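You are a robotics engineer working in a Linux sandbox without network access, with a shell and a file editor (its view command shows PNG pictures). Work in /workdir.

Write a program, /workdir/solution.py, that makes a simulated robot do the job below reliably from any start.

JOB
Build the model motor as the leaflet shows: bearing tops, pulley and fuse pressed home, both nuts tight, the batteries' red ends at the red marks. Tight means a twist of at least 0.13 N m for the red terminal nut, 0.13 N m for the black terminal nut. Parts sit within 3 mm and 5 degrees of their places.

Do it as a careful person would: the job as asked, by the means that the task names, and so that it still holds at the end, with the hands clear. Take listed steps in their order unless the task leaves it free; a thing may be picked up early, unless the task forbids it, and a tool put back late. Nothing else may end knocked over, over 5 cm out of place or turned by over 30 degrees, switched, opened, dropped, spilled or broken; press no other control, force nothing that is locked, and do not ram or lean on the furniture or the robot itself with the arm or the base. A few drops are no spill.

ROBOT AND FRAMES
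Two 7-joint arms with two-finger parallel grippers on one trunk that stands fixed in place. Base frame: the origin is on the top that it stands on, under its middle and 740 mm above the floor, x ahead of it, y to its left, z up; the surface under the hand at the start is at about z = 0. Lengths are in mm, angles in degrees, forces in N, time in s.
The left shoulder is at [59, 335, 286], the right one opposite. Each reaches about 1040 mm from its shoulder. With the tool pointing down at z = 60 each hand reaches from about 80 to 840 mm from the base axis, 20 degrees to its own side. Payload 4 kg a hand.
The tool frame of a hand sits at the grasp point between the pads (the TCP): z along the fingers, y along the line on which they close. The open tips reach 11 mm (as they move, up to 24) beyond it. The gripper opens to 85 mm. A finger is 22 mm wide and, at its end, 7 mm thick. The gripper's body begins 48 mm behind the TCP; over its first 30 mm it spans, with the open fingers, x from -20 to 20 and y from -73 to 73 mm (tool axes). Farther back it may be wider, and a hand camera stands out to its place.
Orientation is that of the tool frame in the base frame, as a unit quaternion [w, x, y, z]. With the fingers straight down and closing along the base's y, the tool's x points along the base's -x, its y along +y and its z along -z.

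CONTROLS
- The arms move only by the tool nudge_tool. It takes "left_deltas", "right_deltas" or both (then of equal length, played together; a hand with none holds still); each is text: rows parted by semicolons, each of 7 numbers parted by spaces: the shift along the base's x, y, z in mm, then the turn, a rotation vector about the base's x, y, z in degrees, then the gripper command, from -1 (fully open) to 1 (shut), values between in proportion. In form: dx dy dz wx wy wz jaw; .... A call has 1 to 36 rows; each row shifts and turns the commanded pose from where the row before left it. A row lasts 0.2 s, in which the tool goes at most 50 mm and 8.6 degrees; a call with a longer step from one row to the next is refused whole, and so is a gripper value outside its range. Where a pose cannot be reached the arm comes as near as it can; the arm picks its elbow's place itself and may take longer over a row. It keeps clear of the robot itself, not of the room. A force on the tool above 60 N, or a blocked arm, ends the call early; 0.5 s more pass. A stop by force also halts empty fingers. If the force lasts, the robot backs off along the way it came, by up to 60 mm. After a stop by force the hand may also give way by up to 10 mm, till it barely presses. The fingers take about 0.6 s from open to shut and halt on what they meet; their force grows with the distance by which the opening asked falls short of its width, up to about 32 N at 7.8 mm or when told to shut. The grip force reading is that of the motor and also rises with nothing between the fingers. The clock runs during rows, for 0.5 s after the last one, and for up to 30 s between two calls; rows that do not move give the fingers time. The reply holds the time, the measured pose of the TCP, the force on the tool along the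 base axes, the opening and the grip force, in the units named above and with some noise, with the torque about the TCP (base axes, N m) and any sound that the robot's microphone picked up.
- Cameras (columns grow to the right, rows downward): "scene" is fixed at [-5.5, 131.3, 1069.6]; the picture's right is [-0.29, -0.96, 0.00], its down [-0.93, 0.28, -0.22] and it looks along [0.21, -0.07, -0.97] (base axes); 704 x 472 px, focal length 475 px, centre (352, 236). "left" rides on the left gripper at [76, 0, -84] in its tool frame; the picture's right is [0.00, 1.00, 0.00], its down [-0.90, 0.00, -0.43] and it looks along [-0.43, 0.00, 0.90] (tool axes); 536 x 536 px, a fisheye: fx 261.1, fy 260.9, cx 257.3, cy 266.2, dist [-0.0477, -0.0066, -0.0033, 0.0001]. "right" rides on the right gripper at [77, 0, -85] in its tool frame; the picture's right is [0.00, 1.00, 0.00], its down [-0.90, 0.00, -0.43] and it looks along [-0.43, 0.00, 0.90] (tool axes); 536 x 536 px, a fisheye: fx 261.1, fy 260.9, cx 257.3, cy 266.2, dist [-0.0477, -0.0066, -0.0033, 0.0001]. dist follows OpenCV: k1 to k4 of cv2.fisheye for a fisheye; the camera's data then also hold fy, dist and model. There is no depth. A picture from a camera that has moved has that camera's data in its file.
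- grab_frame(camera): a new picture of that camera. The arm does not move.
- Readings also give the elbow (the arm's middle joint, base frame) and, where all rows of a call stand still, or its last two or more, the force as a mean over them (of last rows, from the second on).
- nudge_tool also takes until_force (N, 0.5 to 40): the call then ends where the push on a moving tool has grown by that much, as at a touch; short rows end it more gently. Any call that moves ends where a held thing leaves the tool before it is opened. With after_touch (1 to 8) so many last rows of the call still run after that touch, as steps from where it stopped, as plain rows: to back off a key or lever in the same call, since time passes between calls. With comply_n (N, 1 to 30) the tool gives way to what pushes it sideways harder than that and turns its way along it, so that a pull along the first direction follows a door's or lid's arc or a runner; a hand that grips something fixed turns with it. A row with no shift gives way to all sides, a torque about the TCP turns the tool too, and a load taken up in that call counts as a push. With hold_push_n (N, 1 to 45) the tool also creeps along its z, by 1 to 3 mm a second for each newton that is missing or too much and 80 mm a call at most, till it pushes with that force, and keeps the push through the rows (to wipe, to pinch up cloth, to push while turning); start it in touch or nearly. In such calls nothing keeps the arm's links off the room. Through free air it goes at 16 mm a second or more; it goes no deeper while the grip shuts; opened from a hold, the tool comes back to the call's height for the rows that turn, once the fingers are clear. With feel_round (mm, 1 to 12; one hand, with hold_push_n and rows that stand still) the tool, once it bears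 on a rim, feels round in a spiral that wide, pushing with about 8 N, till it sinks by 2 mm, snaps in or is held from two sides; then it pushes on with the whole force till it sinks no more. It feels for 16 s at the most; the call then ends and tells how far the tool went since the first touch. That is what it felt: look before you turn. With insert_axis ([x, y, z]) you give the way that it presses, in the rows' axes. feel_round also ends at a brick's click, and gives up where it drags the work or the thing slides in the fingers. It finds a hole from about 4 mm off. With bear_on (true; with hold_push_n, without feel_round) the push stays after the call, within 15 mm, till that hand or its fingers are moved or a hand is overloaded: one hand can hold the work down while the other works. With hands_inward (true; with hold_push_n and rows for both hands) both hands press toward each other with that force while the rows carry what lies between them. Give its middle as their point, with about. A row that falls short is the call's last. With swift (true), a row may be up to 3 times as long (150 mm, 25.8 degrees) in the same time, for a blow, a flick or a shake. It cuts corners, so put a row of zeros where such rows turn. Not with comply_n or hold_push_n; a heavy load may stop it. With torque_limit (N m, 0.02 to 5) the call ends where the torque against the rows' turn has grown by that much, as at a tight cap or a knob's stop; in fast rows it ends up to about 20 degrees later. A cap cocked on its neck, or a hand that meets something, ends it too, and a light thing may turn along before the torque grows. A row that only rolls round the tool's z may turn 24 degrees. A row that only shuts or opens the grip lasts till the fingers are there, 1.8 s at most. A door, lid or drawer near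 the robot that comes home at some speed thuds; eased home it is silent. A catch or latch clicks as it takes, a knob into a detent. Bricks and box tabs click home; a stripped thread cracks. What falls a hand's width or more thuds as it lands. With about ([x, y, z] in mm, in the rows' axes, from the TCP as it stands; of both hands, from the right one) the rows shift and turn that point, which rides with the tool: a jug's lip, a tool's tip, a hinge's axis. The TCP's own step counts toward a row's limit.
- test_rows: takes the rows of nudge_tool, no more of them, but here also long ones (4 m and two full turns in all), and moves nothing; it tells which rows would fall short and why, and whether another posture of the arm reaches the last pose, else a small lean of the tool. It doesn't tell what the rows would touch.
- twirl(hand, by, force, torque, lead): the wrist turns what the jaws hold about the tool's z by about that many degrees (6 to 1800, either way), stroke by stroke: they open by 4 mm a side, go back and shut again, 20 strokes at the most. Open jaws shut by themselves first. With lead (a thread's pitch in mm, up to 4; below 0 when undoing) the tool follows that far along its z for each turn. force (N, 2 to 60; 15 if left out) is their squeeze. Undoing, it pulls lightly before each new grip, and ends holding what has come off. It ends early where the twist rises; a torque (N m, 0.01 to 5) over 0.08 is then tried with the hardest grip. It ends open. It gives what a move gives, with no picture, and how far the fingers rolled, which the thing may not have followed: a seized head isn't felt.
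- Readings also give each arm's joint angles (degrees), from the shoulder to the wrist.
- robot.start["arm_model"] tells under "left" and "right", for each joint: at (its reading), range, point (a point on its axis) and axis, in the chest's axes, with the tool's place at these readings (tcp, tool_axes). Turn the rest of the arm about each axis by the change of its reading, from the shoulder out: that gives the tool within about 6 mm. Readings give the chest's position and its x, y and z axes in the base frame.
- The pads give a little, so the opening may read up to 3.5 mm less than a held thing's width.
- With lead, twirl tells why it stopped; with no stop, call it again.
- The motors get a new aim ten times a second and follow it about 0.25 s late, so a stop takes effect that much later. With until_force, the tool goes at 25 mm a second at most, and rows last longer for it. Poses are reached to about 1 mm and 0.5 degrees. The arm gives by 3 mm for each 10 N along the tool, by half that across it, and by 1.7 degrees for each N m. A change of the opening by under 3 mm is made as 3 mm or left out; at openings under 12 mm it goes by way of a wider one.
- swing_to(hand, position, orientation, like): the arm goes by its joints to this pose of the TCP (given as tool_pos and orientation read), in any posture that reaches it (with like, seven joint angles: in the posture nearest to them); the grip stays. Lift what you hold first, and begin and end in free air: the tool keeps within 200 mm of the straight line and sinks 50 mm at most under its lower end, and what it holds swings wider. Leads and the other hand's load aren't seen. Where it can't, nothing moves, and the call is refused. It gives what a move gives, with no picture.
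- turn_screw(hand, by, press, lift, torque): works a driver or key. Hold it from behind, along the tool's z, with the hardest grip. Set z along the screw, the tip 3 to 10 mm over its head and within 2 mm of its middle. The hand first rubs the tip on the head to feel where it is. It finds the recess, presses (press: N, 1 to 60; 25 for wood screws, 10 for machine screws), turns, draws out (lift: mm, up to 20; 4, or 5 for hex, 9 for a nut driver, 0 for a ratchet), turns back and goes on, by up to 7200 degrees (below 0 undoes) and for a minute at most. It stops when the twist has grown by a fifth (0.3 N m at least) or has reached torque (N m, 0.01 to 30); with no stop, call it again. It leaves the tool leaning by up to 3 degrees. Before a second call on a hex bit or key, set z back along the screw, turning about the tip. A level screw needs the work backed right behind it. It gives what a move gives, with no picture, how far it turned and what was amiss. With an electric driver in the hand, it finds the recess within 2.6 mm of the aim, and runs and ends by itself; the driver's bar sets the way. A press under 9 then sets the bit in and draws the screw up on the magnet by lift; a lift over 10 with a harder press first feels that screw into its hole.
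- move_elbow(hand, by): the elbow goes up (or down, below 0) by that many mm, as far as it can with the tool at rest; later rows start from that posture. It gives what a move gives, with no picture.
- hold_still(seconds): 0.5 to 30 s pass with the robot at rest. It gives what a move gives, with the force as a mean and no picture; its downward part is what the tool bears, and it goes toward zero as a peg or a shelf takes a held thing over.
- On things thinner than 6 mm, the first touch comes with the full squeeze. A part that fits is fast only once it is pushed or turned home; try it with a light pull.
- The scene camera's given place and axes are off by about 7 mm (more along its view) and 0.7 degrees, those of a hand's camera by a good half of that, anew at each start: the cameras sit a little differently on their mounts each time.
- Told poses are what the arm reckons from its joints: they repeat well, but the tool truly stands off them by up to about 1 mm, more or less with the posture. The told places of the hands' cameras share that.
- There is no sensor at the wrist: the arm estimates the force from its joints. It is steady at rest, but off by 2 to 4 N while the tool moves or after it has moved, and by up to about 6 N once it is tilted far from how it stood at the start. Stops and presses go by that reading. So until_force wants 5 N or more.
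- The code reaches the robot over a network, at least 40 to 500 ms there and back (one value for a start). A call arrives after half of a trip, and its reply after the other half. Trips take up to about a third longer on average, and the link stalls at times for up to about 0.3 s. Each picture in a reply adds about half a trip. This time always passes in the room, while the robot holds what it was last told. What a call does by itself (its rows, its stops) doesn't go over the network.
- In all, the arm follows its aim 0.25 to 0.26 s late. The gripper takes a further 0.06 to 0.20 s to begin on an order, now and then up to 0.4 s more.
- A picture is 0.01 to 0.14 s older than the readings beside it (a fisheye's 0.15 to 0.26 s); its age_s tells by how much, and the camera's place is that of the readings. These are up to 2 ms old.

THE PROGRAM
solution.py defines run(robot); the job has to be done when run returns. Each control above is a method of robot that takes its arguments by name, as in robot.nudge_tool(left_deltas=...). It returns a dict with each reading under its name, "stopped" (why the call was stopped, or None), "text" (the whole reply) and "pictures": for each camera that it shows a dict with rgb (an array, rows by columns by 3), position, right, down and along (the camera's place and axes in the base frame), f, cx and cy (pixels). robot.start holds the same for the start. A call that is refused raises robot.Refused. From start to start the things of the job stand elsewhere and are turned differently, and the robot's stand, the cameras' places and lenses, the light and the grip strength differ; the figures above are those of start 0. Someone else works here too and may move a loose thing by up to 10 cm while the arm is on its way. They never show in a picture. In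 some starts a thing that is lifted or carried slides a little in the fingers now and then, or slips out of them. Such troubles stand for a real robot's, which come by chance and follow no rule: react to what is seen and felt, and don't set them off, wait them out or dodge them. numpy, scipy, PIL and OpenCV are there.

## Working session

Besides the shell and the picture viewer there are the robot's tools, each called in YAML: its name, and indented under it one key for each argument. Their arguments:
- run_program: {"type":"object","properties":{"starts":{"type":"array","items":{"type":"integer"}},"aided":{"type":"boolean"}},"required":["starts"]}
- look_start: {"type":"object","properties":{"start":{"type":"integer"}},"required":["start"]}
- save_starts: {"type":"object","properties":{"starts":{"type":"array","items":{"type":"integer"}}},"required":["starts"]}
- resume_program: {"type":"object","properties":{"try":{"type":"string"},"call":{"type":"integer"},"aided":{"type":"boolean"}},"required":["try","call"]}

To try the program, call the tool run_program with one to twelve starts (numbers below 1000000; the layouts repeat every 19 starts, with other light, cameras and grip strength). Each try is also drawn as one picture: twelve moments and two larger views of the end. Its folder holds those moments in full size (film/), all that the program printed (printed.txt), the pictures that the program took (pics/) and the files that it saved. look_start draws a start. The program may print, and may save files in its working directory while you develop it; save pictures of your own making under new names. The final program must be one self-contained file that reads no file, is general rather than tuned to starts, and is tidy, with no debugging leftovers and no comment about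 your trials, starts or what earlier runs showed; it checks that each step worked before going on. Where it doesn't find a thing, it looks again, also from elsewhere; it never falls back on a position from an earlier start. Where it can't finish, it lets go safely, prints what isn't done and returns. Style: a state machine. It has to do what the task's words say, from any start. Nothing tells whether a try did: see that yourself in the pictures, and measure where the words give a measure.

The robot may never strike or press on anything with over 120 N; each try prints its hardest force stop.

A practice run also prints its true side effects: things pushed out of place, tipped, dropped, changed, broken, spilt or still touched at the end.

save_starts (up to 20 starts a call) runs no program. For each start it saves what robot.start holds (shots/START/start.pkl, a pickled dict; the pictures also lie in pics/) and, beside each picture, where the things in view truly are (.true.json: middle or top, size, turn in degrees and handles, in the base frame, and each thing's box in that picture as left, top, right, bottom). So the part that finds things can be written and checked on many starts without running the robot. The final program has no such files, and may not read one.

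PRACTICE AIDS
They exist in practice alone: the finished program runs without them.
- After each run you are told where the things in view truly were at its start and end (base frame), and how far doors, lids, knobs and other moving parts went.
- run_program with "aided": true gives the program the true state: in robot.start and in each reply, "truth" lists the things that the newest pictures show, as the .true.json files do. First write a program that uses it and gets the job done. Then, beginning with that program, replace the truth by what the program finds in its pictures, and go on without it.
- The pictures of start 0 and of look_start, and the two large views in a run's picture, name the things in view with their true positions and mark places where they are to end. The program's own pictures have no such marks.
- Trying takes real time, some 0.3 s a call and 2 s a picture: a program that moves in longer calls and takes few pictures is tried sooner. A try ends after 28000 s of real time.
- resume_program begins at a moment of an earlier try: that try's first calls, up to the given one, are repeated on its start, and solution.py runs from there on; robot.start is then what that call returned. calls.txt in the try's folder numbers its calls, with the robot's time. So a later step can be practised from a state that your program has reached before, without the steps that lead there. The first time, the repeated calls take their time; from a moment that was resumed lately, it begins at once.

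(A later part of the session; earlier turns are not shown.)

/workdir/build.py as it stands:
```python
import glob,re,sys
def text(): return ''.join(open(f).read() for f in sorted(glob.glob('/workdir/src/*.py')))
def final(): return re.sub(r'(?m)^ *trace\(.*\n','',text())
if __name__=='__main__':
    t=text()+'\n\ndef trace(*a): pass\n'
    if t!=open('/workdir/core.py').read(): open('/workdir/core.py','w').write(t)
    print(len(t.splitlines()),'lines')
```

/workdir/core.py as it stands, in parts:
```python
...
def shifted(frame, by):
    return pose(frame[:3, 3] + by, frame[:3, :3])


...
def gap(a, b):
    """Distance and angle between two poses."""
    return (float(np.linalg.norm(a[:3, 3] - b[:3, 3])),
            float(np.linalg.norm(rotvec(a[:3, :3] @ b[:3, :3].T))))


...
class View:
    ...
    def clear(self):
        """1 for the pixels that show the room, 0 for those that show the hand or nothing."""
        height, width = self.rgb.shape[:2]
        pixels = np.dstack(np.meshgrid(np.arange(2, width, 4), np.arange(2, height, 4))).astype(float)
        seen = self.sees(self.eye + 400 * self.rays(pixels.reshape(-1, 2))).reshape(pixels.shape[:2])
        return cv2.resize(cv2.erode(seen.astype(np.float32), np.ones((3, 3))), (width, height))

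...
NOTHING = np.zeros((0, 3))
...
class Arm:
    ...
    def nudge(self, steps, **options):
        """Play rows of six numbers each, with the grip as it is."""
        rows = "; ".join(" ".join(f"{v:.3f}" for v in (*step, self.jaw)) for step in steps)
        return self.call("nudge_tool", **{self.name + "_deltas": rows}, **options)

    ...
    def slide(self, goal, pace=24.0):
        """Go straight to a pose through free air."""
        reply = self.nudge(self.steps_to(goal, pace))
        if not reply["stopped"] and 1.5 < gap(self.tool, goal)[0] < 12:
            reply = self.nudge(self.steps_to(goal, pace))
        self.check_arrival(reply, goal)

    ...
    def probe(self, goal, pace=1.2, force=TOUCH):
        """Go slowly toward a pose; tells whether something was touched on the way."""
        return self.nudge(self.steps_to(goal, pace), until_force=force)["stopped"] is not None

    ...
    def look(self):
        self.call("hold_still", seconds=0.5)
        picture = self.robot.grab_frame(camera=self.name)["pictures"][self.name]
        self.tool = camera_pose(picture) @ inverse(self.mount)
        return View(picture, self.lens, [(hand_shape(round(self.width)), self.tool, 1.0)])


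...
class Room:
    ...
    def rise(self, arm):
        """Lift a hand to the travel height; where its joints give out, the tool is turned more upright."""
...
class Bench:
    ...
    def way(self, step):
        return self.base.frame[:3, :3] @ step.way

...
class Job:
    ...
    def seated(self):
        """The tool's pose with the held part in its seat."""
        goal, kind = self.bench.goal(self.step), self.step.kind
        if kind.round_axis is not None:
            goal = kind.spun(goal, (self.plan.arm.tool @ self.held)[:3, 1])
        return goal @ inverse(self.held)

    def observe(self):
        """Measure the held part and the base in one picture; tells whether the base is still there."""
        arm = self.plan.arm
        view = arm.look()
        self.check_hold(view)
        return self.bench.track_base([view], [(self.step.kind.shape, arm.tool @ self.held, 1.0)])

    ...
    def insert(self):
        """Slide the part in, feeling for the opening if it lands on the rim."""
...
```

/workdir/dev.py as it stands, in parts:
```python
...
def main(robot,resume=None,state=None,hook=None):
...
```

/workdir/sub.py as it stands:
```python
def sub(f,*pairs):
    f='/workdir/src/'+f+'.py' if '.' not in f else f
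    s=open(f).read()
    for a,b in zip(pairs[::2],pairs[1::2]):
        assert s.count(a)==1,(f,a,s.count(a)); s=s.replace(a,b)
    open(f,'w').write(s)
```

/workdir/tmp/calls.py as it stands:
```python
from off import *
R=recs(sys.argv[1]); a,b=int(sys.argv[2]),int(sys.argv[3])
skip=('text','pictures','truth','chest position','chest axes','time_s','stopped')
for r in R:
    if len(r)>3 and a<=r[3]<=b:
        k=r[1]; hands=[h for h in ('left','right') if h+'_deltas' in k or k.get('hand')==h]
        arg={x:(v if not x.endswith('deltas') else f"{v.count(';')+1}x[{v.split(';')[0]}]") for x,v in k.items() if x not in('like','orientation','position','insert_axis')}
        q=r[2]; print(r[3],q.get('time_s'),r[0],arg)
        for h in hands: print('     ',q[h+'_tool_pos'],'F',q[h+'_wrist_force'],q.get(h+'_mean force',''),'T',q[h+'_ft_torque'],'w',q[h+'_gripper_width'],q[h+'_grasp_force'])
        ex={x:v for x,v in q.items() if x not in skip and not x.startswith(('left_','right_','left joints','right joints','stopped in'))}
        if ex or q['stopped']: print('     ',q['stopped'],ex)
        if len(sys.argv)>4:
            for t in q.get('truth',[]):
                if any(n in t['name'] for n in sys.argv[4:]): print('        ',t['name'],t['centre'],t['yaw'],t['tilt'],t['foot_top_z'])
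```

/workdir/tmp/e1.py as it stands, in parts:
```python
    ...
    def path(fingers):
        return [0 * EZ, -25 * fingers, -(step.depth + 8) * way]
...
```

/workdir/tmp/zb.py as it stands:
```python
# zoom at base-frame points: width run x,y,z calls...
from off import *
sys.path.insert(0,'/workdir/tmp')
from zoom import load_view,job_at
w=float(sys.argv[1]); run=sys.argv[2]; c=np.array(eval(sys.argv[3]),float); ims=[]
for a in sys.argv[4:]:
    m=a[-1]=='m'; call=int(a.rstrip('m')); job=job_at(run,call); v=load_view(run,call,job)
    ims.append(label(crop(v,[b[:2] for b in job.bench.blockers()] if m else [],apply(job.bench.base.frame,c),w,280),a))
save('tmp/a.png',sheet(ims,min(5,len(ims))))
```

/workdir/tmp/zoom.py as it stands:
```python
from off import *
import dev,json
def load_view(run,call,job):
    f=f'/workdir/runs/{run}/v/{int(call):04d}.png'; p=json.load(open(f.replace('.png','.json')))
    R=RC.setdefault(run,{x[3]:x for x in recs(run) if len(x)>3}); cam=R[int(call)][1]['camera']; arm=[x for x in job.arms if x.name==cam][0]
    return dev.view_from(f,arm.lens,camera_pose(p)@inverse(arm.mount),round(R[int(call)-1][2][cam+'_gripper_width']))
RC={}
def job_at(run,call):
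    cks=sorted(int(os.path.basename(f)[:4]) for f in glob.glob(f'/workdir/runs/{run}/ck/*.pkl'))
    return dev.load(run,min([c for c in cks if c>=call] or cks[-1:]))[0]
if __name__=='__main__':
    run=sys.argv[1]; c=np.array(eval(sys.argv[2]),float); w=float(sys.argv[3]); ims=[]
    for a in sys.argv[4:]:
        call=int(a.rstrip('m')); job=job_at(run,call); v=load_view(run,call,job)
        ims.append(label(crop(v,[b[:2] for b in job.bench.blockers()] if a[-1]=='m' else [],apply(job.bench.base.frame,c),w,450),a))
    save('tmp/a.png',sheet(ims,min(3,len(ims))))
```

```bash
cd /workdir && python - <<'EOF'
import sys; sys.path.insert(0,'/workdir')
from sub import sub
sub('k_job','''            self.plan.arm.load, self.held = NOTHING, None
        for arm in self.arms:
            self.room.rise(arm)''','''            self.plan.arm.load, self.held = NOTHING, None
            self.regrasps.clear()
        for arm in self.arms:
            self.room.rise(arm)''')
EOF
python build.py
```

```text
2515 lines
```

run_program:
  starts: [65,68,69,70,71,60,62,73]
  aided: true

```text
start 65: the program ran to its end; ended at 2461 s after 1028 calls; force stops 0; side effects: none; picture: runs/026_start65/film.png
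truly, at the start (base frame, mm): motor base middle [302.0, -133.0, 34.0], turned -11.0 degrees; steel yoke middle [433.0, 78.0, 28.0], turned -90.0 degrees; red magnet middle [431.0, 154.0, 20.0], turned 44.0 degrees; blue magnet middle [380.0, 212.0, 20.0], turned 110.0 degrees; bearing post middle [310.0, 17.0, 27.0], turned 112.0 degrees; bearing post middle [339.0, -246.0, 12.0], turned -127.0 degrees; wound armature middle [443.0, -382.0, 29.0], turned -97.0 degrees; brush holder middle [284.0, -310.0, 29.0], turned -90.0 degrees; brush holder middle [308.0, -447.0, 29.0], turned 72.0 degrees; fat green battery middle [275.0, 175.0, 18.0], turned -90.0 degrees; fat green battery middle [100.0, 77.0, 13.0], turned -163.0 degrees; bearing top middle [369.0, 162.0, 11.0], turned -4.0 degrees; bearing top middle [381.0, -336.0, 11.0], turned 67.0 degrees; orange pulley middle [375.0, -435.0, 12.0], turned -90.0 degrees; red terminal nut middle [288.0, -405.0, 12.0], turned 11.0 degrees; black terminal nut middle [244.0, -467.0, 12.0], turned -160.0 degrees
truly, at the end (base frame, mm): motor base middle [307.0, -128.0, 34.0], turned -8.0 degrees; steel yoke middle [287.0, -98.0, 37.0], turned 172.0 degrees; red magnet middle [291.0, -71.0, 58.0], turned 171.0 degrees; blue magnet middle [283.0, -126.0, 58.0], turned 172.0 degrees; bearing post middle [249.0, -93.0, 41.0], turned 172.0 degrees; bearing post middle [372.0, -111.0, 41.0], turned 172.0 degrees; wound armature middle [317.0, -102.0, 58.0], turned -18.0 degrees; brush holder middle [345.0, -80.0, 38.0], turned -10.0 degrees; brush holder middle [339.0, -132.0, 38.0], turned 171.0 degrees; fat green battery middle [233.0, -170.0, 27.0], turned -8.0 degrees; fat green battery middle [294.0, -180.0, 27.0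], turned -8.0 degrees; bearing top middle [249.0, -93.0, 68.0], turned -9.0 degrees; bearing top middle [372.0, -111.0, 68.0], turned 172.0 degrees; orange pulley middle [389.0, -113.0, 58.0], turned -98.0 degrees; red terminal nut middle [347.0, -71.0, 69.0], turned 94.0 degrees; black terminal nut middle [337.0, -142.0, 69.0], turned 78.0 degrees
The motor is built.

start 68: the program ran to its end; ended at 2639 s after 954 calls; force stops 0; side effects: none; picture: runs/026_start68/film.png
truly, at the start (base frame, mm): motor base middle [222.0, -18.0, 34.0], turned -62.0 degrees; steel yoke middle [376.0, 190.0, 28.0], turned -89.0 degrees; red magnet middle [321.0, 324.0, 20.0], turned -93.0 degrees; blue magnet middle [319.0, 201.0, 20.0], turned -89.0 degrees; bearing post middle [456.0, 244.0, 26.0], turned -177.0 degrees; bearing post middle [344.0, -255.0, 31.0], turned 25.0 degrees; wound armature middle [393.0, -282.0, 29.0], turned -97.0 degrees; brush holder middle [233.0, -210.0, 29.0], turned -90.0 degrees; brush holder middle [234.0, -265.0, 29.0], turned -90.0 degrees; fat green battery middle [204.0, 334.0, 18.0], turned -141.0 degrees; fat green battery middle [100.0, 237.0, 13.0], turned -71.0 degrees; bearing top middle [296.0, 259.0, 11.0], turned -179.0 degrees; bearing top middle [276.0, -307.0, 11.0], turned -11.0 degrees; orange pulley middle [325.0, -323.0, 12.0], turned -44.0 degrees; red terminal nut middle [257.0, -356.0, 12.0], turned -1.0 degrees; black terminal nut middle [232.0, -400.0, 9.0], turned 12.0 degrees
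truly, at the end (base frame, mm): motor base middle [222.0, -17.0, 34.0], turned -62.0 degrees; steel yoke middle [234.0, 16.0, 37.0], turned 118.0 degrees; red magnet middle [258.0, 29.0, 58.0], turned -62.0 degrees; blue magnet middle [209.0, 3.0, 58.0], turned 118.0 degrees; bearing post middle [273.0, -60.0, 41.0], turned -62.0 degrees; bearing post middle [216.0, 50.0, 41.0], turned -63.0 degrees; wound armature middle [248.0, -11.0, 58.0], turned -74.0 degrees; brush holder middle [236.0, -46.0, 38.0], turned 117.0 degrees; brush holder middle [283.0, -22.0, 38.0], turned -62.0 degrees; fat green battery middle [144.0, 19.0, 27.0], turned -63.0 degrees; fat green battery middle [174.0, -36.0, 27.0], turned -63.0 degrees; bearing top middle [216.0, 50.0, 68.0], turned 117.0 degrees; bearing top middle [273.0, -60.0, 68.0], turned -62.0 degrees; orange pulley middle [281.0, -75.0, 58.0], turned 27.0 degrees; red terminal nut middle [291.0, -17.0, 69.0], turned -38.0 degrees; black terminal nut middle [228.0, -50.0, 69.0], turned 88.0 degrees
black nut: the fingers did not close on the part
The motor is built.

start 69: the program ran to its end; ended at 2318 s after 1003 calls; force stops 0; side effects: none; picture: runs/026_start69/film.png
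truly, at the start (base frame, mm): motor base middle [281.0, 60.0, 34.0], turned 14.0 degrees; steel yoke middle [444.0, 279.0, 28.0], turned -3.0 degrees; red magnet middle [397.0, 429.0, 20.0], turned 64.0 degrees; blue magnet middle [313.0, 278.0, 20.0], turned -39.0 degrees; bearing post middle [382.0, 291.0, 31.0], turned -36.0 degrees; bearing post middle [390.0, -113.0, 31.0], turned 8.0 degrees; wound armature middle [443.0, -182.0, 29.0], turned -96.0 degrees; brush holder middle [446.0, -51.0, 8.0], turned -125.0 degrees; brush holder middle [283.0, -165.0, 29.0], turned -90.0 degrees; fat green battery middle [246.0, 360.0, 18.0], turned -92.0 degrees; fat green battery middle [153.0, 425.0, 13.0], turned 113.0 degrees; bearing top middle [318.0, 372.0, 11.0], turned 179.0 degrees; bearing top middle [374.0, -174.0, 11.0], turned -93.0 degrees; orange pulley middle [361.0, -269.0, 12.0], turned -106.0 degrees; red terminal nut middle [310.0, -225.0, 12.0], turned -90.0 degrees; black terminal nut middle [168.0, -197.0, 7.0], turned 69.0 degrees
truly, at the end (base frame, mm): motor base middle [282.0, 60.0, 34.0], turned 14.0 degrees; steel yoke middle [252.0, 79.0, 37.0], turned 14.0 degrees; red magnet middle [246.0, 106.0, 58.0], turned 14.0 degrees; blue magnet middle [260.0, 52.0, 58.0], turned 14.0 degrees; bearing post middle [336.0, 100.0, 41.0], turned -166.0 degrees; bearing post middle [216.0, 70.0, 41.0], turned 14.0 degrees; wound armature middle [283.0, 87.0, 58.0], turned 10.0 degrees; brush holder middle [314.0, 67.0, 38.0], turned -168.0 degrees; brush holder middle [300.0, 119.0, 38.0], turned 14.0 degrees; fat green battery middle [230.0, -7.0, 27.0], turned 15.0 degrees; fat green battery middle [290.0, 7.0, 27.0], turned 14.0 degrees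; bearing top middle [336.0, 100.0, 68.0], turned -166.0 degrees; bearing top middle [216.0, 70.0, 68.0], turned 14.0 degrees; orange pulley middle [353.0, 105.0, 58.0], turned -75.0 degrees; red terminal nut middle [298.0, 128.0, 69.0], turned 3.0 degrees; black terminal nut middle [316.0, 58.0, 69.0], turned -13.0 degrees
red nut: the left arm was stopped (left hand): the held thing left the tool; the commanded pose is now the measured one
The motor is built.

start 70: the program ran to its end; ended at 2591 s after 1018 calls; force stops 0; side effects: none; picture: runs/026_start70/film.png
truly, at the start (base frame, mm): motor base middle [283.0, -87.0, 34.0], turned -88.0 degrees; steel yoke middle [433.0, 128.0, 28.0], turned -90.0 degrees; red magnet middle [324.0, 259.0, 20.0], turned 100.0 degrees; blue magnet middle [342.0, 208.0, 20.0], turned -14.0 degrees; bearing post middle [416.0, 181.0, 31.0], turned -166.0 degrees; bearing post middle [393.0, -344.0, 31.0], turned -65.0 degrees; wound armature middle [443.0, -332.0, 29.0], turned -137.0 degrees; brush holder middle [284.0, -260.0, 29.0], turned -90.0 degrees; brush holder middle [284.0, -315.0, 29.0], turned -90.0 degrees; fat green battery middle [53.0, 240.0, 13.0], turned 157.0 degrees; fat green battery middle [275.0, 138.0, 18.0], turned -90.0 degrees; bearing top middle [312.0, 159.0, 11.0], turned 3.0 degrees; bearing top middle [347.0, -312.0, 11.0], turned -90.0 degrees; orange pulley middle [348.0, -388.0, 12.0], turned -99.0 degrees; red terminal nut middle [323.0, -522.0, 9.0], turned -89.0 degrees; black terminal nut middle [204.0, -450.0, 7.0], turned 158.0 degrees
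truly, at the end (base frame, mm): motor base middle [279.0, -90.0, 34.0], turned -89.0 degrees; steel yoke middle [305.0, -65.0, 37.0], turned 91.0 degrees; red magnet middle [332.0, -65.0, 58.0], turned 91.0 degrees; blue magnet middle [277.0, -66.0, 58.0], turned 91.0 degrees; bearing post middle [305.0, -151.0, 41.0], turned -89.0 degrees; bearing post middle [304.0, -27.0, 41.0], turned -89.0 degrees; wound armature middle [304.0, -96.0, 58.0], turned -89.0 degrees; brush holder middle [279.0, -122.0, 38.0], turned 90.0 degrees; brush holder middle [331.0, -120.0, 38.0], turned -92.0 degrees; fat green battery middle [227.0, -84.0, 27.0], turned -88.0 degrees; fat green battery middle [226.0, -22.0, 27.0], turned -89.0 degrees; bearing top middle [304.0, -27.0, 68.0], turned -89.0 degrees; bearing top middle [305.0, -151.0, 68.0], turned -90.0 degrees; orange pulley middle [305.0, -169.0, 58.0], turned 1.0 degrees; red terminal nut middle [341.0, -121.0, 69.0], turned 104.0 degrees; black terminal nut middle [269.0, -122.0, 69.0], turned 29.0 degrees
The motor is built.

start 71: the program ran to its end; ended at 2016 s after 883 calls; force stops 0; side effects: none; picture: runs/026_start71/film.png
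truly, at the start (base frame, mm): motor base middle [279.0, -8.0, 34.0], turned -14.0 degrees; steel yoke middle [392.0, 183.0, 28.0], turned -33.0 degrees; red magnet middle [405.0, 265.0, 20.0], turned -90.0 degrees; blue magnet middle [429.0, 323.0, 20.0], turned -117.0 degrees; bearing post middle [322.0, 242.0, 31.0], turned 114.0 degrees; bearing post middle [331.0, -202.0, 31.0], turned -68.0 degrees; wound armature middle [393.0, -282.0, 29.0], turned -97.0 degrees; brush holder middle [233.0, -210.0, 29.0], turned -90.0 degrees; brush holder middle [361.0, -398.0, 24.0], turned 115.0 degrees; fat green battery middle [14.0, 193.0, 13.0], turned 26.0 degrees; fat green battery middle [59.0, 126.0, 13.0], turned 174.0 degrees; bearing top middle [261.0, 209.0, 11.0], turned 173.0 degrees; bearing top middle [297.0, -262.0, 11.0], turned -90.0 degrees; orange pulley middle [325.0, -335.0, 12.0], turned -90.0 degrees; red terminal nut middle [243.0, -360.0, 12.0], turned 156.0 degrees; black terminal nut middle [195.0, -309.0, 12.0], turned -67.0 degrees
truly, at the end (base frame, mm): motor base middle [281.0, -4.0, 34.0], turned -12.0 degrees; steel yoke middle [263.0, 26.0, 37.0], turned 169.0 degrees; red magnet middle [268.0, 53.0, 58.0], turned 169.0 degrees; blue magnet middle [257.0, -1.0, 58.0], turned 168.0 degrees; bearing post middle [225.0, 34.0, 41.0], turned -12.0 degrees; bearing post middle [347.0, 9.0, 41.0], turned -11.0 degrees; wound armature middle [294.0, 20.0, 58.0], turned -19.0 degrees; brush holder middle [312.0, -10.0, 38.0], turned 167.0 degrees; brush holder middle [322.0, 41.0, 38.0], turned -11.0 degrees; fat green battery middle [14.0, 193.0, 13.0], turned 26.0 degrees; fat green battery middle [59.0, 126.0, 13.0], turned 174.0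 degrees; bearing top middle [225.0, 34.0, 68.0], turned -12.0 degrees; bearing top middle [347.0, 9.0, 68.0], turned -11.0 degrees; orange pulley middle [365.0, 6.0, 58.0], turned 78.0 degrees; red terminal nut middle [324.0, 51.0, 69.0], turned 162.0 degrees; black terminal nut middle [310.0, -20.0, 69.0], turned -52.0 degrees
fuse: the fingertips met nothing
fuse: the fingertips met nothing
fuse: the fingertips met nothing
fuse: the fingertips met nothing
fuse: the fingertips met nothing
fuse: the fingertips met nothing
fuse: the fingertips met nothing
fuse: the fingertips met nothing
fuse: the fingertips met nothing
fuse: the fingertips met nothing
Not done: fuse, rear battery, front battery

start 60: the program ran to its end; ended at 2216 s after 916 calls; force stops 0; side effects: none; picture: runs/026_start60/film.png
truly, at the start (base frame, mm): motor base middle [336.0, -259.0, 34.0], turned -10.0 degrees; steel yoke middle [433.0, -72.0, 28.0], turned -90.0 degrees; red magnet middle [462.0, -14.0, 20.0], turned 11.0 degrees; blue magnet middle [471.0, 77.0, 20.0], turned -151.0 degrees; bearing post middle [292.0, -8.0, 31.0], turned -81.0 degrees; bearing post middle [385.0, -396.0, 26.0], turned -67.0 degrees; wound armature middle [443.0, -532.0, 29.0], turned -97.0 degrees; brush holder middle [283.0, -460.0, 29.0], turned -90.0 degrees; brush holder middle [283.0, -515.0, 29.0], turned -90.0 degrees; fat green battery middle [127.0, -105.0, 13.0], turned -71.0 degrees; fat green battery middle [275.0, -62.0, 18.0], turned -90.0 degrees; bearing top middle [314.0, -64.0, 11.0], turned 19.0 degrees; bearing top middle [374.0, -540.0, 11.0], turned -134.0 degrees; orange pulley middle [363.0, -617.0, 12.0], turned -23.0 degrees; red terminal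 nut middle [310.0, -575.0, 12.0], turned -90.0 degrees; black terminal nut middle [91.0, -570.0, 7.0], turned -168.0 degrees
truly, at the end (base frame, mm): motor base middle [337.0, -262.0, 34.0], turned -11.0 degrees; steel yoke middle [318.0, -232.0, 37.0], turned 169.0 degrees; red magnet middle [323.0, -205.0, 58.0], turned -11.0 degrees; blue magnet middle [313.0, -259.0, 58.0], turned -11.0 degrees; bearing post middle [281.0, -225.0, 41.0], turned 169.0 degrees; bearing post middle [402.0, -248.0, 41.0], turned 169.0 degrees; wound armature middle [349.0, -238.0, 58.0], turned -8.0 degrees; brush holder middle [368.0, -268.0, 38.0], turned 169.0 degrees; brush holder middle [378.0, -216.0, 38.0], turned -11.0 degrees; fat green battery middle [261.0, -301.0, 27.0], turned -11.0 degrees; fat green battery middle [321.0, -313.0, 27.0], turned -11.0 degrees; bearing top middle [281.0, -225.0, 68.0], turned -11.0 degrees; bearing top middle [402.0, -248.0, 68.0], turned 169.0 degrees; orange pulley middle [420.0, -251.0, 58.0], turned -101.0 degrees; red terminal nut middle [380.0, -207.0, 69.0], turned -2.0 degrees; black terminal nut middle [366.0, -277.0, 69.0], turned -26.0 degrees
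The motor is built.

start 62: the program ran to its end; ended at 2355 s after 898 calls; force stops 0; side effects: none; picture: runs/026_start62/film.png
truly, at the start (base frame, mm): motor base middle [282.0, 55.0, 34.0], turned -178.0 degrees; steel yoke middle [433.0, 228.0, 28.0], turned -90.0 degrees; red magnet middle [443.0, 168.0, 15.0], turned 170.0 degrees; blue magnet middle [330.0, 300.0, 20.0], turned -6.0 degrees; bearing post middle [404.0, 280.0, 31.0], turned 25.0 degrees; bearing post middle [303.0, -93.0, 26.0], turned 51.0 degrees; wound armature middle [443.0, -232.0, 29.0], turned -97.0 degrees; brush holder middle [283.0, -160.0, 29.0], turned -90.0 degrees; brush holder middle [283.0, -215.0, 29.0], turned -90.0 degrees; fat green battery middle [243.0, 374.0, 18.0], turned 145.0 degrees; fat green battery middle [242.0, 211.0, 18.0], turned -62.0 degrees; bearing top middle [313.0, 227.0, 11.0], turned 15.0 degrees; bearing top middle [356.0, -201.0, 11.0], turned -37.0 degrees; orange pulley middle [375.0, -319.0, 12.0], turned -36.0 degrees; red terminal nut middle [310.0, -275.0, 12.0], turned -90.0 degrees; black terminal nut middle [104.0, -261.0, 7.0], turned 40.0 degrees
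truly, at the end (base frame, mm): motor base middle [281.0, 55.0, 34.0], turned -178.0 degrees; steel yoke middle [306.0, 29.0, 37.0], turned 2.0 degrees; red magnet middle [307.0, 1.0, 58.0], turned -178.0 degrees; blue magnet middle [305.0, 57.0, 58.0], turned -178.0 degrees; bearing post middle [344.0, 30.0, 41.0], turned -178.0 degrees; bearing post middle [220.0, 27.0, 41.0], turned -179.0 degrees; wound armature middle [275.0, 28.0, 58.0], turned 175.0 degrees; brush holder middle [251.0, 1.0, 38.0], turned -179.0 degrees; brush holder middle [249.0, 54.0, 38.0], turned 1.0 degrees; fat green battery middle [286.0, 108.0, 27.0], turned -179.0 degrees; fat green battery middle [347.0, 108.0, 27.0], turned -179.0 degrees; bearing top middle [344.0, 30.0, 68.0], turned -178.0 degrees; bearing top middle [220.0, 27.0, 68.0], turned 1.0 degrees; orange pulley middle [203.0, 27.0, 58.0], turned -89.0 degrees; red terminal nut middle [251.0, -8.0, 69.0], turned 117.0 degrees; black terminal nut middle [249.0, 64.0, 69.0], turned -54.0 degrees
The motor is built.

start 73: the program ran to its end; ended at 2242 s after 964 calls; force stops 0; side effects: none; picture: runs/026_start73/film.png
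truly, at the start (base frame, mm): motor base middle [288.0, -87.0, 34.0], turned -157.0 degrees; steel yoke middle [433.0, 128.0, 28.0], turned -90.0 degrees; red magnet middle [417.0, 68.0, 15.0], turned -154.0 degrees; blue magnet middle [474.0, 235.0, 20.0], turned 149.0 degrees; bearing post middle [436.0, 280.0, 31.0], turned 120.0 degrees; bearing post middle [371.0, -325.0, 31.0], turned -148.0 degrees; wound armature middle [443.0, -332.0, 29.0], turned -98.0 degrees; brush holder middle [283.0, -260.0, 29.0], turned -90.0 degrees; brush holder middle [284.0, -315.0, 29.0], turned -90.0 degrees; fat green battery middle [101.0, 191.0, 13.0], turned -107.0 degrees; fat green battery middle [170.0, 83.0, 13.0], turned 72.0 degrees; bearing top middle [358.0, 158.0, 11.0], turned -31.0 degrees; bearing top middle [337.0, -339.0, 11.0], turned -2.0 degrees; orange pulley middle [389.0, -408.0, 12.0], turned 44.0 degrees; red terminal nut middle [340.0, -409.0, 12.0], turned -137.0 degrees; black terminal nut middle [236.0, -368.0, 12.0], turned 117.0 degrees
truly, at the end (base frame, mm): motor base middle [286.0, -83.0, 34.0], turned -159.0 degrees; steel yoke middle [317.0, -99.0, 37.0], turned 21.0 degrees; red magnet middle [327.0, -125.0, 58.0], turned 21.0 degrees; blue magnet middle [306.0, -72.0, 58.0], turned -159.0 degrees; bearing post middle [352.0, -85.0, 41.0], turned -159.0 degrees; bearing post middle [237.0, -130.0, 41.0], turned -159.0 degrees; wound armature middle [288.0, -110.0, 58.0], turned -159.0 degrees; brush holder middle [275.0, -144.0, 38.0], turned -161.0 degrees; brush holder middle [255.0, -94.0, 38.0], turned 21.0 degrees; fat green battery middle [329.0, -11.0, 27.0], turned -159.0 degrees; fat green battery middle [272.0, -31.0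, 27.0], turned -158.0 degrees; bearing top middle [352.0, -85.0, 68.0], turned -159.0 degrees; bearing top middle [237.0, -130.0, 68.0], turned -159.0 degrees; orange pulley middle [221.0, -137.0, 58.0], turned -69.0 degrees; red terminal nut middle [278.0, -153.0, 69.0], turned 4.0 degrees; black terminal nut middle [252.0, -86.0, 69.0], turned -167.0 degrees
front post: the fingers did not close on the part
rear battery: the part is not where it was
The motor is built.
```

```bash
cd /workdir && ./sl 026_start71 'fuse' 'first|stop |steady' | cut -c1-150 | head -50; grep -n "insert fuse" -A40 runs/026_start71/log.txt | cut -c1-150 | head -50
```

```text
730 check black nut [(0.55, 0.2), (0.53, 1.1), (0.55, 0.5)] [ 0.1 0.1 -0. ]
734 refind (0.82, ([312.7, 336.5, 7.2]), ([1.7, 7.5]), 3.8)
734 plan left 5.03 18.8 33 [60, 30] [ 0. -19.5 21.8] 
741 refind (0.79, ([312.5, 337.2, 9.5]), ([1.9, 6.9]), 5.3)
741 == pick fuse
745 touched [-1.5 0.3 0.2] 7.71 4.88
747 closed 18.8 18.8 [-0.1 -0.1 0.2]
749 grasp 0.56 [ 0.64 -0.34 -0.01]
755 hold 0.53 0.37 0.34 0.33 0.20 0.21 0.41 -0.2
758 hold 0.67 0.49 0.29 0.35 0.03 0.33 0.31 -0.2
759 lined [ 0.34 -0.38 -0.54]
762 hold 0.78 0.36 0.14 0.01 -0.2
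762 short 6.4 of 7.2 [ 0.23 -0.86]
765 hold 0.03 0.21 0.15 4.1
765 short -4.0 of 7.2 [-0.27 -4.35]
768 == verify fuse
779 check fuse [(0.42, 1.1), (0.51, 5.5), (0.38, 1.3)] [ 0.3 -1. -0. ]
779 == press fuse
787 pressed False -10.97
789 TROUBLE the fingertips met nothing
791 == press fuse
798 pressed False -11.40
800 TROUBLE the fingertips met nothing
801 == press fuse
808 pressed False -11.49
810 TROUBLE the fingertips met nothing
811 == press fuse
818 pressed False -10.92
820 TROUBLE the fingertips met nothing
821 == press fuse
828 pressed False -10.91
830 TROUBLE the fingertips met nothing
831 == press fuse
838 pressed False -11.28
840 TROUBLE the fingertips met nothing
841 == press fuse
849 pressed False -11.26
851 TROUBLE the fingertips met nothing
852 == press fuse
859 pressed False -11.37
861 TROUBLE the fingertips met nothing
862 == press fuse
869 pressed False -11.65
871 TROUBLE the fingertips met nothing
872 == press fuse
879 pressed False -11.28
881 TROUBLE the fingertips met nothing
881 == finish fuse
516:[756 1145s] == insert fuse
517-[758 1147s] hold 0.67 0.49 0.29 0.35 0.03 0.33 0.31 -0.2
518-[758 1147s] base 0.51 [ 0.54 -0.9   0.53] 1.0
519-[759 1148s] lined [ 0.34 -0.38 -0.54]
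520-[762 1150s] hold 0.78 0.36 0.14 0.01 -0.2
521-[762 1150s] short 6.4 of 7.2 [ 0.23 -0.86]
522-[765 1154s] hold 0.03 0.21 0.15 4.1
523-[765 1154s] short -4.0 of 7.2 [-0.27 -4.35]
524-[768 1159s] == verify fuse
525-[779 1164s] base 0.58 [-0.63  0.57 -1.  ] -0.0
526-[779 1164s] check fuse [(0.42, 1.1), (0.51, 5.5), (0.38, 1.3)] [ 0.3 -1.  -0. ]
527-[779 1164s] == choose fuse
528-[779 1164s] == press fuse
529-[784 1167s] base 0.6 [ 0.15 -0.05 -0.51] -0.6
530-[787 1170s] pressed False -10.976526385335745
531-[789 1171s] TROUBLE the fingertips met nothing
532-[789 1171s] == recover fuse
533-[791 1171s] == take_stock fuse
534-[791 1171s] stock [] []
535-[791 1171s] == choose fuse
536-[791 1171s] == press fuse
537-[795 1173s] base 0.61 [-0.25  0.53  0.35] -0.2
538-[798 1176s] pressed False -11.409382306189464
539-[800 1177s] TROUBLE the fingertips met nothing
540-[800 1177s] == recover fuse
541-[801 1177s] == take_stock fuse
542-[801 1177s] stock [] []
543-[801 1177s] == choose fuse
544-[801 1177s] == press fuse
545-[805 1179s] base 0.6 [-0.04 -0.18  0.14] -0.1
546-[808 1182s] pressed False -11.492143996718049
547-[810 1183s] TROUBLE the fingertips met nothing
548-[810 1183s] == recover fuse
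549-[811 1184s] == take_stock fuse
550-[811 1184s] stock [] []
551-[811 1184s] == choose fuse
552-[811 1184s] == press fuse
553-[815 1185s] base 0.6 [ 0.28 -0.21 -0.33] -0.4
554-[818 1188s] pressed False -10.92535532138897
555-[820 1189s] TROUBLE the fingertips met nothing
556-[820 1189s] == recover fuse
```

```bash
cd /workdir && ./py tmp/calls.py 026_start71 759 768 fuse | cut -c1-200; ./py tmp/calls.py 026_start71 786 787 fuse | cut -c1-200; ls runs/026_start71/v | grep png | tail -18 | tr '\n' ' '; ./py tmp/zb.py 60 026_start71 56,-52,25 758 762 765 774 779 784 795 805
```

```text
759 1812.2 nudge_tool {'left_deltas': '3x[0.106 -0.400 -1.495 0.050 -0.065 -0.015 1.000]'}
      [321.8, -85.6, 54.6] F [0.6, -1.4, 1.8]  T [0.25, 0.12, -0.05] w 18.8 33.8
760 1814.1 nudge_tool {'left_deltas': '9x[-0.034 0.042 -1.407 -0.001 0.029 -0.004 1.000]', 'until_force': 6.0}
      [321.9, -86.0, 51.3] F [0.4, -0.4, 3.1]  T [0.15, 0.1, -0.09] w 18.8 33.8
      stopped in row 6 (left hand): the force on the tool changed by as much as was asked; the commanded pose now lies on the row's line, as far along as the tool got {}
761 1815.2 hold_still {'seconds': 0.5}
762 None grab_frame {'camera': 'left'}
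      None {'taken': ''}
763 1820.2 nudge_tool {'left_deltas': '20x[0.003 0.000 -1.200 0.000 0.000 0.000 1.000]', 'until_force': 28.0}
      [321.5, -89.4, 40.5] F [-3.1, -0.2, 26.1]  T [0.54, 0.11, -0.05] w 18.8 33.7
764 1821.3 hold_still {'seconds': 0.5}
765 None grab_frame {'camera': 'left'}
      None {'taken': ''}
766 1825.0 nudge_tool {'left_deltas': '20x[0.003 0.000 -1.200 0.000 0.000 0.000 1.000]', 'until_force': 28.0}
      [321.2, -89.6, 40.5] F [-0.8, -0.4, 2.9]  T [0.18, 0.1, -0.25] w 18.8 33.9
      stopped in row 13 (left hand): the force on the tool changed by as much as was asked; the commanded pose now lies on the row's line, as far along as the tool got {}
767 1826.5 nudge_tool {'left_deltas': '1x[0.000 0.000 0.000 0.000 0.000 0.000 0.393]'}
      [321.6, -89.7, 40.2] F [0.2, -0.4, 1.3] [0.12, -0.55, 1.47] T [0.12, 0.07, -0.25] w 25.6 0.1
768 1828.0 nudge_tool {'left_deltas': '4x[-0.679 -3.117 5.374 0.000 0.000 0.000 0.393]'}
      [318.8, -102.2, 62.0] F [0.5, -0.7, 1.7]  T [0.19, 0.03, -0.46] w 25.6 0.0
786 1853.5 nudge_tool {'left_deltas': '6x[0.069 -0.081 -11.887 0.025 -0.024 0.004 1.000]'}
      [326.8, -67.6, 67.2] F [-0.7, 0.6, -0.6]  T [0.15, -0.24, -0.14] w 0.0 26.8
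787 1859.0 nudge_tool {'left_deltas': '24x[-0.029 0.013 -1.180 -0.001 0.007 0.001 1.000]', 'until_force': 28.0}
      [327.1, -67.4, 45.9] F [-1.6, 4.8, 15.8]  T [0.34, -0.04, 0.02] w 0.0 23.7
0741.png 0749.png 0755.png 0758.png 0762.png 0765.png 0774.png 0779.png 0784.png 0795.png 0805.png 0815.png 0825.png 0835.png 0845.png 0856.png 0866.png 0876.png 
```

View /workdir/tmp/a.png

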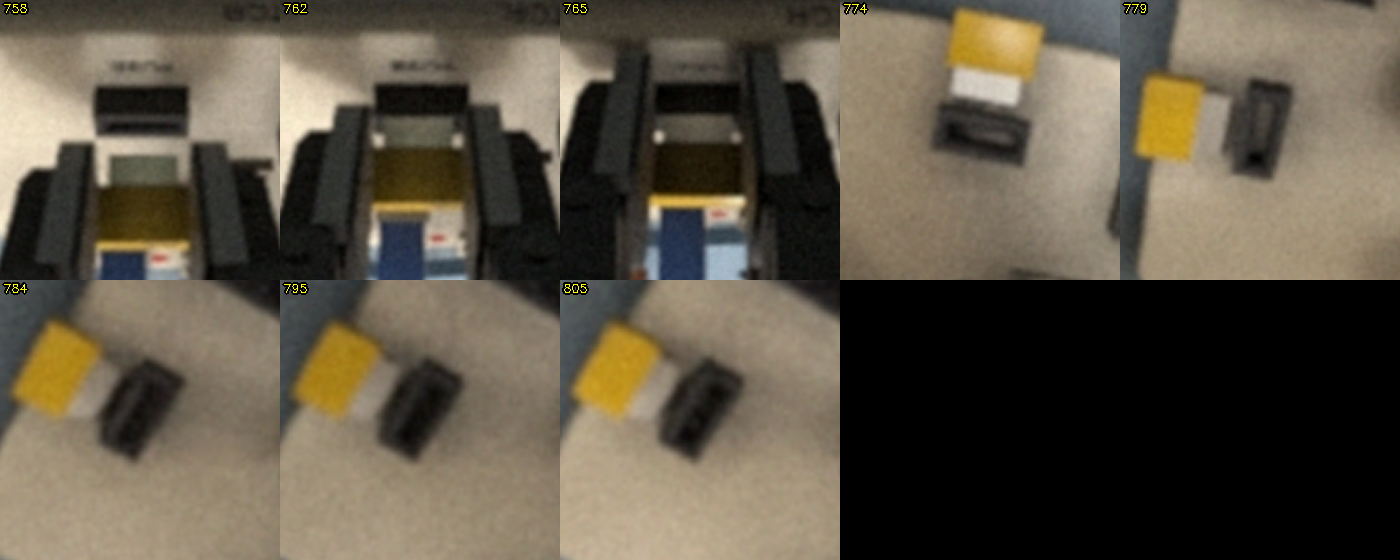

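```bash
cd /workdir && cat > tmp/exp_fuse.py <<'EOF'
import core, numpy as np
from core import *
def fn(job,r):
    arm,step=job.plan.arm,job.step; way=job.bench.way(step); B=job.bench.base.frame[:3,:3]
    job.observe(); ref=job.seated(); rel=lambda: np.round((arm.tool[:3,3]-ref[:3,3])@B,2).tolist()+[round(gap(arm.tool,ref)[1],1)]
    print('tool z in base',np.round(ref[:3,2]@B,2))
    for off in ((0,0),(0,0.7),(0,1.4),(0,2.1),(0,-0.7),(0,-1.4),(1,0.7),(-1,0.7)):
        line=shifted(ref,B@(*off,0))
        arm.slide(shifted(line,-way*(step.depth+3)),2); a=rel()
        arm.probe(shifted(line,way*3),1.5); b=rel(); t=r.last['time_s']
        rep=arm.nudge([np.zeros(6)]*3,hold_push_n=9,feel_round=2.5,insert_axis=way.tolist())
        print(off,a,'touch',b,'felt',rel(),round(rep['time_s']-t,1),rep['stopped'][30:75],job.sounds)
        arm.slide(shifted(arm.tool,-way*4),2)
        if 'snap' in job.sounds: break
    arm.look()
    raise StopIteration
EOF
cat > solution.py <<'EOF'
import sys; sys.path[:0]=['/workdir','/workdir/tmp']; import dev, exp_fuse
def run(robot): dev.main(robot, resume=('026_start71',756), state=exp_fuse.fn)
EOF
```

```text
(no output)
```

resume_program:
  try: "026_start71"
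  call: 756
  aided: true

```text
start 71: the program ran to its end; ended at 1837 s after 12 calls; force stops 0; side effects: mt fuse is still touched; picture: runs/027_start71/film.png
truly, at the start (base frame, mm): motor base middle [279.0, -8.0, 34.0], turned -14.0 degrees; steel yoke middle [392.0, 183.0, 28.0], turned -33.0 degrees; red magnet middle [405.0, 265.0, 20.0], turned -90.0 degrees; blue magnet middle [429.0, 323.0, 20.0], turned -117.0 degrees; bearing post middle [322.0, 242.0, 31.0], turned 114.0 degrees; bearing post middle [331.0, -202.0, 31.0], turned -68.0 degrees; wound armature middle [393.0, -282.0, 29.0], turned -97.0 degrees; brush holder middle [233.0, -210.0, 29.0], turned -90.0 degrees; brush holder middle [361.0, -398.0, 24.0], turned 115.0 degrees; fat green battery middle [14.0, 193.0, 13.0], turned 26.0 degrees; fat green battery middle [59.0, 126.0, 13.0], turned 174.0 degrees; bearing top middle [261.0, 209.0, 11.0], turned 173.0 degrees; bearing top middle [297.0, -262.0, 11.0], turned -90.0 degrees; orange pulley middle [325.0, -335.0, 12.0], turned -90.0 degrees; red terminal nut middle [243.0, -360.0, 12.0], turned 156.0 degrees; black terminal nut middle [195.0, -309.0, 12.0], turned -67.0 degrees
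truly, at the end (base frame, mm): motor base middle [281.0, -4.0, 34.0], turned -12.0 degrees; steel yoke middle [263.0, 26.0, 37.0], turned 169.0 degrees; red magnet middle [268.0, 54.0, 58.0], turned 169.0 degrees; blue magnet middle [257.0, -1.0, 58.0], turned 168.0 degrees; bearing post middle [225.0, 34.0, 41.0], turned -12.0 degrees; bearing post middle [347.0, 10.0, 41.0], turned -11.0 degrees; wound armature middle [293.0, 20.0, 58.0], turned -15.0 degrees; brush holder middle [312.0, -10.0, 38.0], turned 167.0 degrees; brush holder middle [322.0, 41.0, 38.0], turned -11.0 degrees; fat green battery middle [14.0, 193.0, 13.0], turned 26.0 degrees; fat green battery middle [59.0, 126.0, 13.0], turned 174.0 degrees; bearing top middle [225.0, 34.0, 68.0], turned -11.0 degrees; bearing top middle [347.0, 10.0, 68.0], turned -11.0 degrees; orange pulley middle [365.0, 6.0, 58.0], turned 78.0 degrees; red terminal nut middle [324.0, 51.0, 69.0], turned 162.0 degrees; black terminal nut middle [310.0, -20.0, 69.0], turned -52.0 degrees
tool z in base [ 0.01  0.5  -0.87]
(0, 0) [0.44, -0.53, 9.89, 0.2] touch [0.29, -0.36, 6.39, 0.3] felt [-0.47, -5.72, -1.61, 1.6] 6.9 it sank and bears again, or is held from two  []
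(0, 0.7) [0.48, 0.29, 10.79, 0.2] touch [0.36, 0.78, 4.29, 0.2] felt [-0.38, 0.83, -1.01, 0.6] 8.5 it sank and bears again, or is held from two  ['snap']
```

```bash
cd /workdir && cat > tmp/exp_fuse.py <<'EOF'
import core, numpy as np
from core import *
def fn(job,r):
    arm,step=job.plan.arm,job.step; way=job.bench.way(step); B=job.bench.base.frame[:3,:3]
    job.observe(); ref=job.seated(); rel=lambda: np.round((arm.tool[:3,3]-ref[:3,3])@B,2).tolist()
    print('tool z in base',np.round(ref[:3,2]@B,2))
    for off in [(0,y) for y in (-1.2,-0.8,-0.4,0,0.4,0.8,1.2,1.6,2.0,2.4)]+[(x,YY) for x in (-1.5,-1,-0.5,0.5,1,1.5)]:
        line=shifted(ref,B@(*off,0))
        arm.slide(shifted(line,-way*(step.depth+3)),2); a=rel()
        hit=arm.probe(shifted(line,-way*2.5),1.5); b=rel()
        print(off,a,'touch',hit,b,job.sounds)
        if 'snap' in job.sounds: break
        arm.slide(shifted(line,-way*(step.depth+3)),2)
    arm.look()
    raise StopIteration
YY=0.8
EOF
```

```text
(no output)
```

resume_program:
  try: "026_start71"
  call: 756
  aided: true

```text
start 71: the program ran to its end; ended at 1885 s after 62 calls; force stops 0; side effects: mt fuse is still touched; picture: runs/028_start71/film.png
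truly, at the start (base frame, mm): motor base middle [279.0, -8.0, 34.0], turned -14.0 degrees; steel yoke middle [392.0, 183.0, 28.0], turned -33.0 degrees; red magnet middle [405.0, 265.0, 20.0], turned -90.0 degrees; blue magnet middle [429.0, 323.0, 20.0], turned -117.0 degrees; bearing post middle [322.0, 242.0, 31.0], turned 114.0 degrees; bearing post middle [331.0, -202.0, 31.0], turned -68.0 degrees; wound armature middle [393.0, -282.0, 29.0], turned -97.0 degrees; brush holder middle [233.0, -210.0, 29.0], turned -90.0 degrees; brush holder middle [361.0, -398.0, 24.0], turned 115.0 degrees; fat green battery middle [14.0, 193.0, 13.0], turned 26.0 degrees; fat green battery middle [59.0, 126.0, 13.0], turned 174.0 degrees; bearing top middle [261.0, 209.0, 11.0], turned 173.0 degrees; bearing top middle [297.0, -262.0, 11.0], turned -90.0 degrees; orange pulley middle [325.0, -335.0, 12.0], turned -90.0 degrees; red terminal nut middle [243.0, -360.0, 12.0], turned 156.0 degrees; black terminal nut middle [195.0, -309.0, 12.0], turned -67.0 degrees
truly, at the end (base frame, mm): motor base middle [281.0, -4.0, 34.0], turned -12.0 degrees; steel yoke middle [263.0, 26.0, 37.0], turned 169.0 degrees; red magnet middle [268.0, 54.0, 58.0], turned 169.0 degrees; blue magnet middle [257.0, -1.0, 58.0], turned 168.0 degrees; bearing post middle [225.0, 34.0, 41.0], turned -12.0 degrees; bearing post middle [347.0, 10.0, 41.0], turned -11.0 degrees; wound armature middle [293.0, 20.0, 58.0], turned -19.0 degrees; brush holder middle [312.0, -10.0, 38.0], turned 167.0 degrees; brush holder middle [322.0, 41.0, 38.0], turned -11.0 degrees; fat green battery middle [14.0, 193.0, 13.0], turned 26.0 degrees; fat green battery middle [59.0, 126.0, 13.0], turned 174.0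 degrees; bearing top middle [225.0, 34.0, 68.0], turned -12.0 degrees; bearing top middle [347.0, 10.0, 68.0], turned -11.0 degrees; orange pulley middle [365.0, 6.0, 58.0], turned 78.0 degrees; red terminal nut middle [324.0, 51.0, 69.0], turned 162.0 degrees; black terminal nut middle [310.0, -20.0, 69.0], turned -52.0 degrees
tool z in base [ 0.01  0.5  -0.87]
(0, -1.2) [0.54, -1.46, 9.45] touch True [0.35, -1.6, 6.45] []
(0, -0.8) [-0.09, -0.87, 9.95] touch True [-0.08, -0.97, 6.35] []
(0, -0.4) [0.32, -0.89, 9.95] touch True [0.07, -0.23, 6.45] []
(0, 0) [-0.02, -0.24, 10.05] touch False [0.25, -0.6, 6.25] []
(0, 0.4) [-0.21, 0.74, 10.65] touch True [-0.05, 0.36, 6.15] []
(0, 0.8) [-0.16, 0.44, 10.05] touch True [-0.13, 0.24, 6.15] []
(0, 1.2) [0.23, 2.05, 9.75] touch True [0.3, 2.17, 4.95] []
(0, 1.6) [-0.65, 1.36, 11.05] touch False [0.55, 1.4, 4.75] []
(0, 2.0) [-0.16, 1.97, 9.95] touch False [0.0, 1.6, 4.55] []
(0, 2.4) [0.01, 2.62, 10.45] touch False [0.46, 1.38, 4.75] []
(-1.5, 0.8) [-1.89, 0.91, 9.15] touch False [-0.84, 0.71, 5.05] []
(-1, 0.8) [-1.43, 0.69, 9.45] touch False [-0.05, 0.36, 4.65] []
(-0.5, 0.8) [-0.28, 1.03, 10.05] touch False [0.18, 0.71, 4.85] []
(0.5, 0.8) [0.16, 0.91, 10.35] touch False [0.73, 0.52, 4.85] []
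(1, 0.8) [1.63, 0.7, 9.84] touch False [0.93, 1.07, 5.15] []
(1.5, 0.8) [1.28, 0.43, 10.35] touch True [1.56, 0.99, 5.94] []
```

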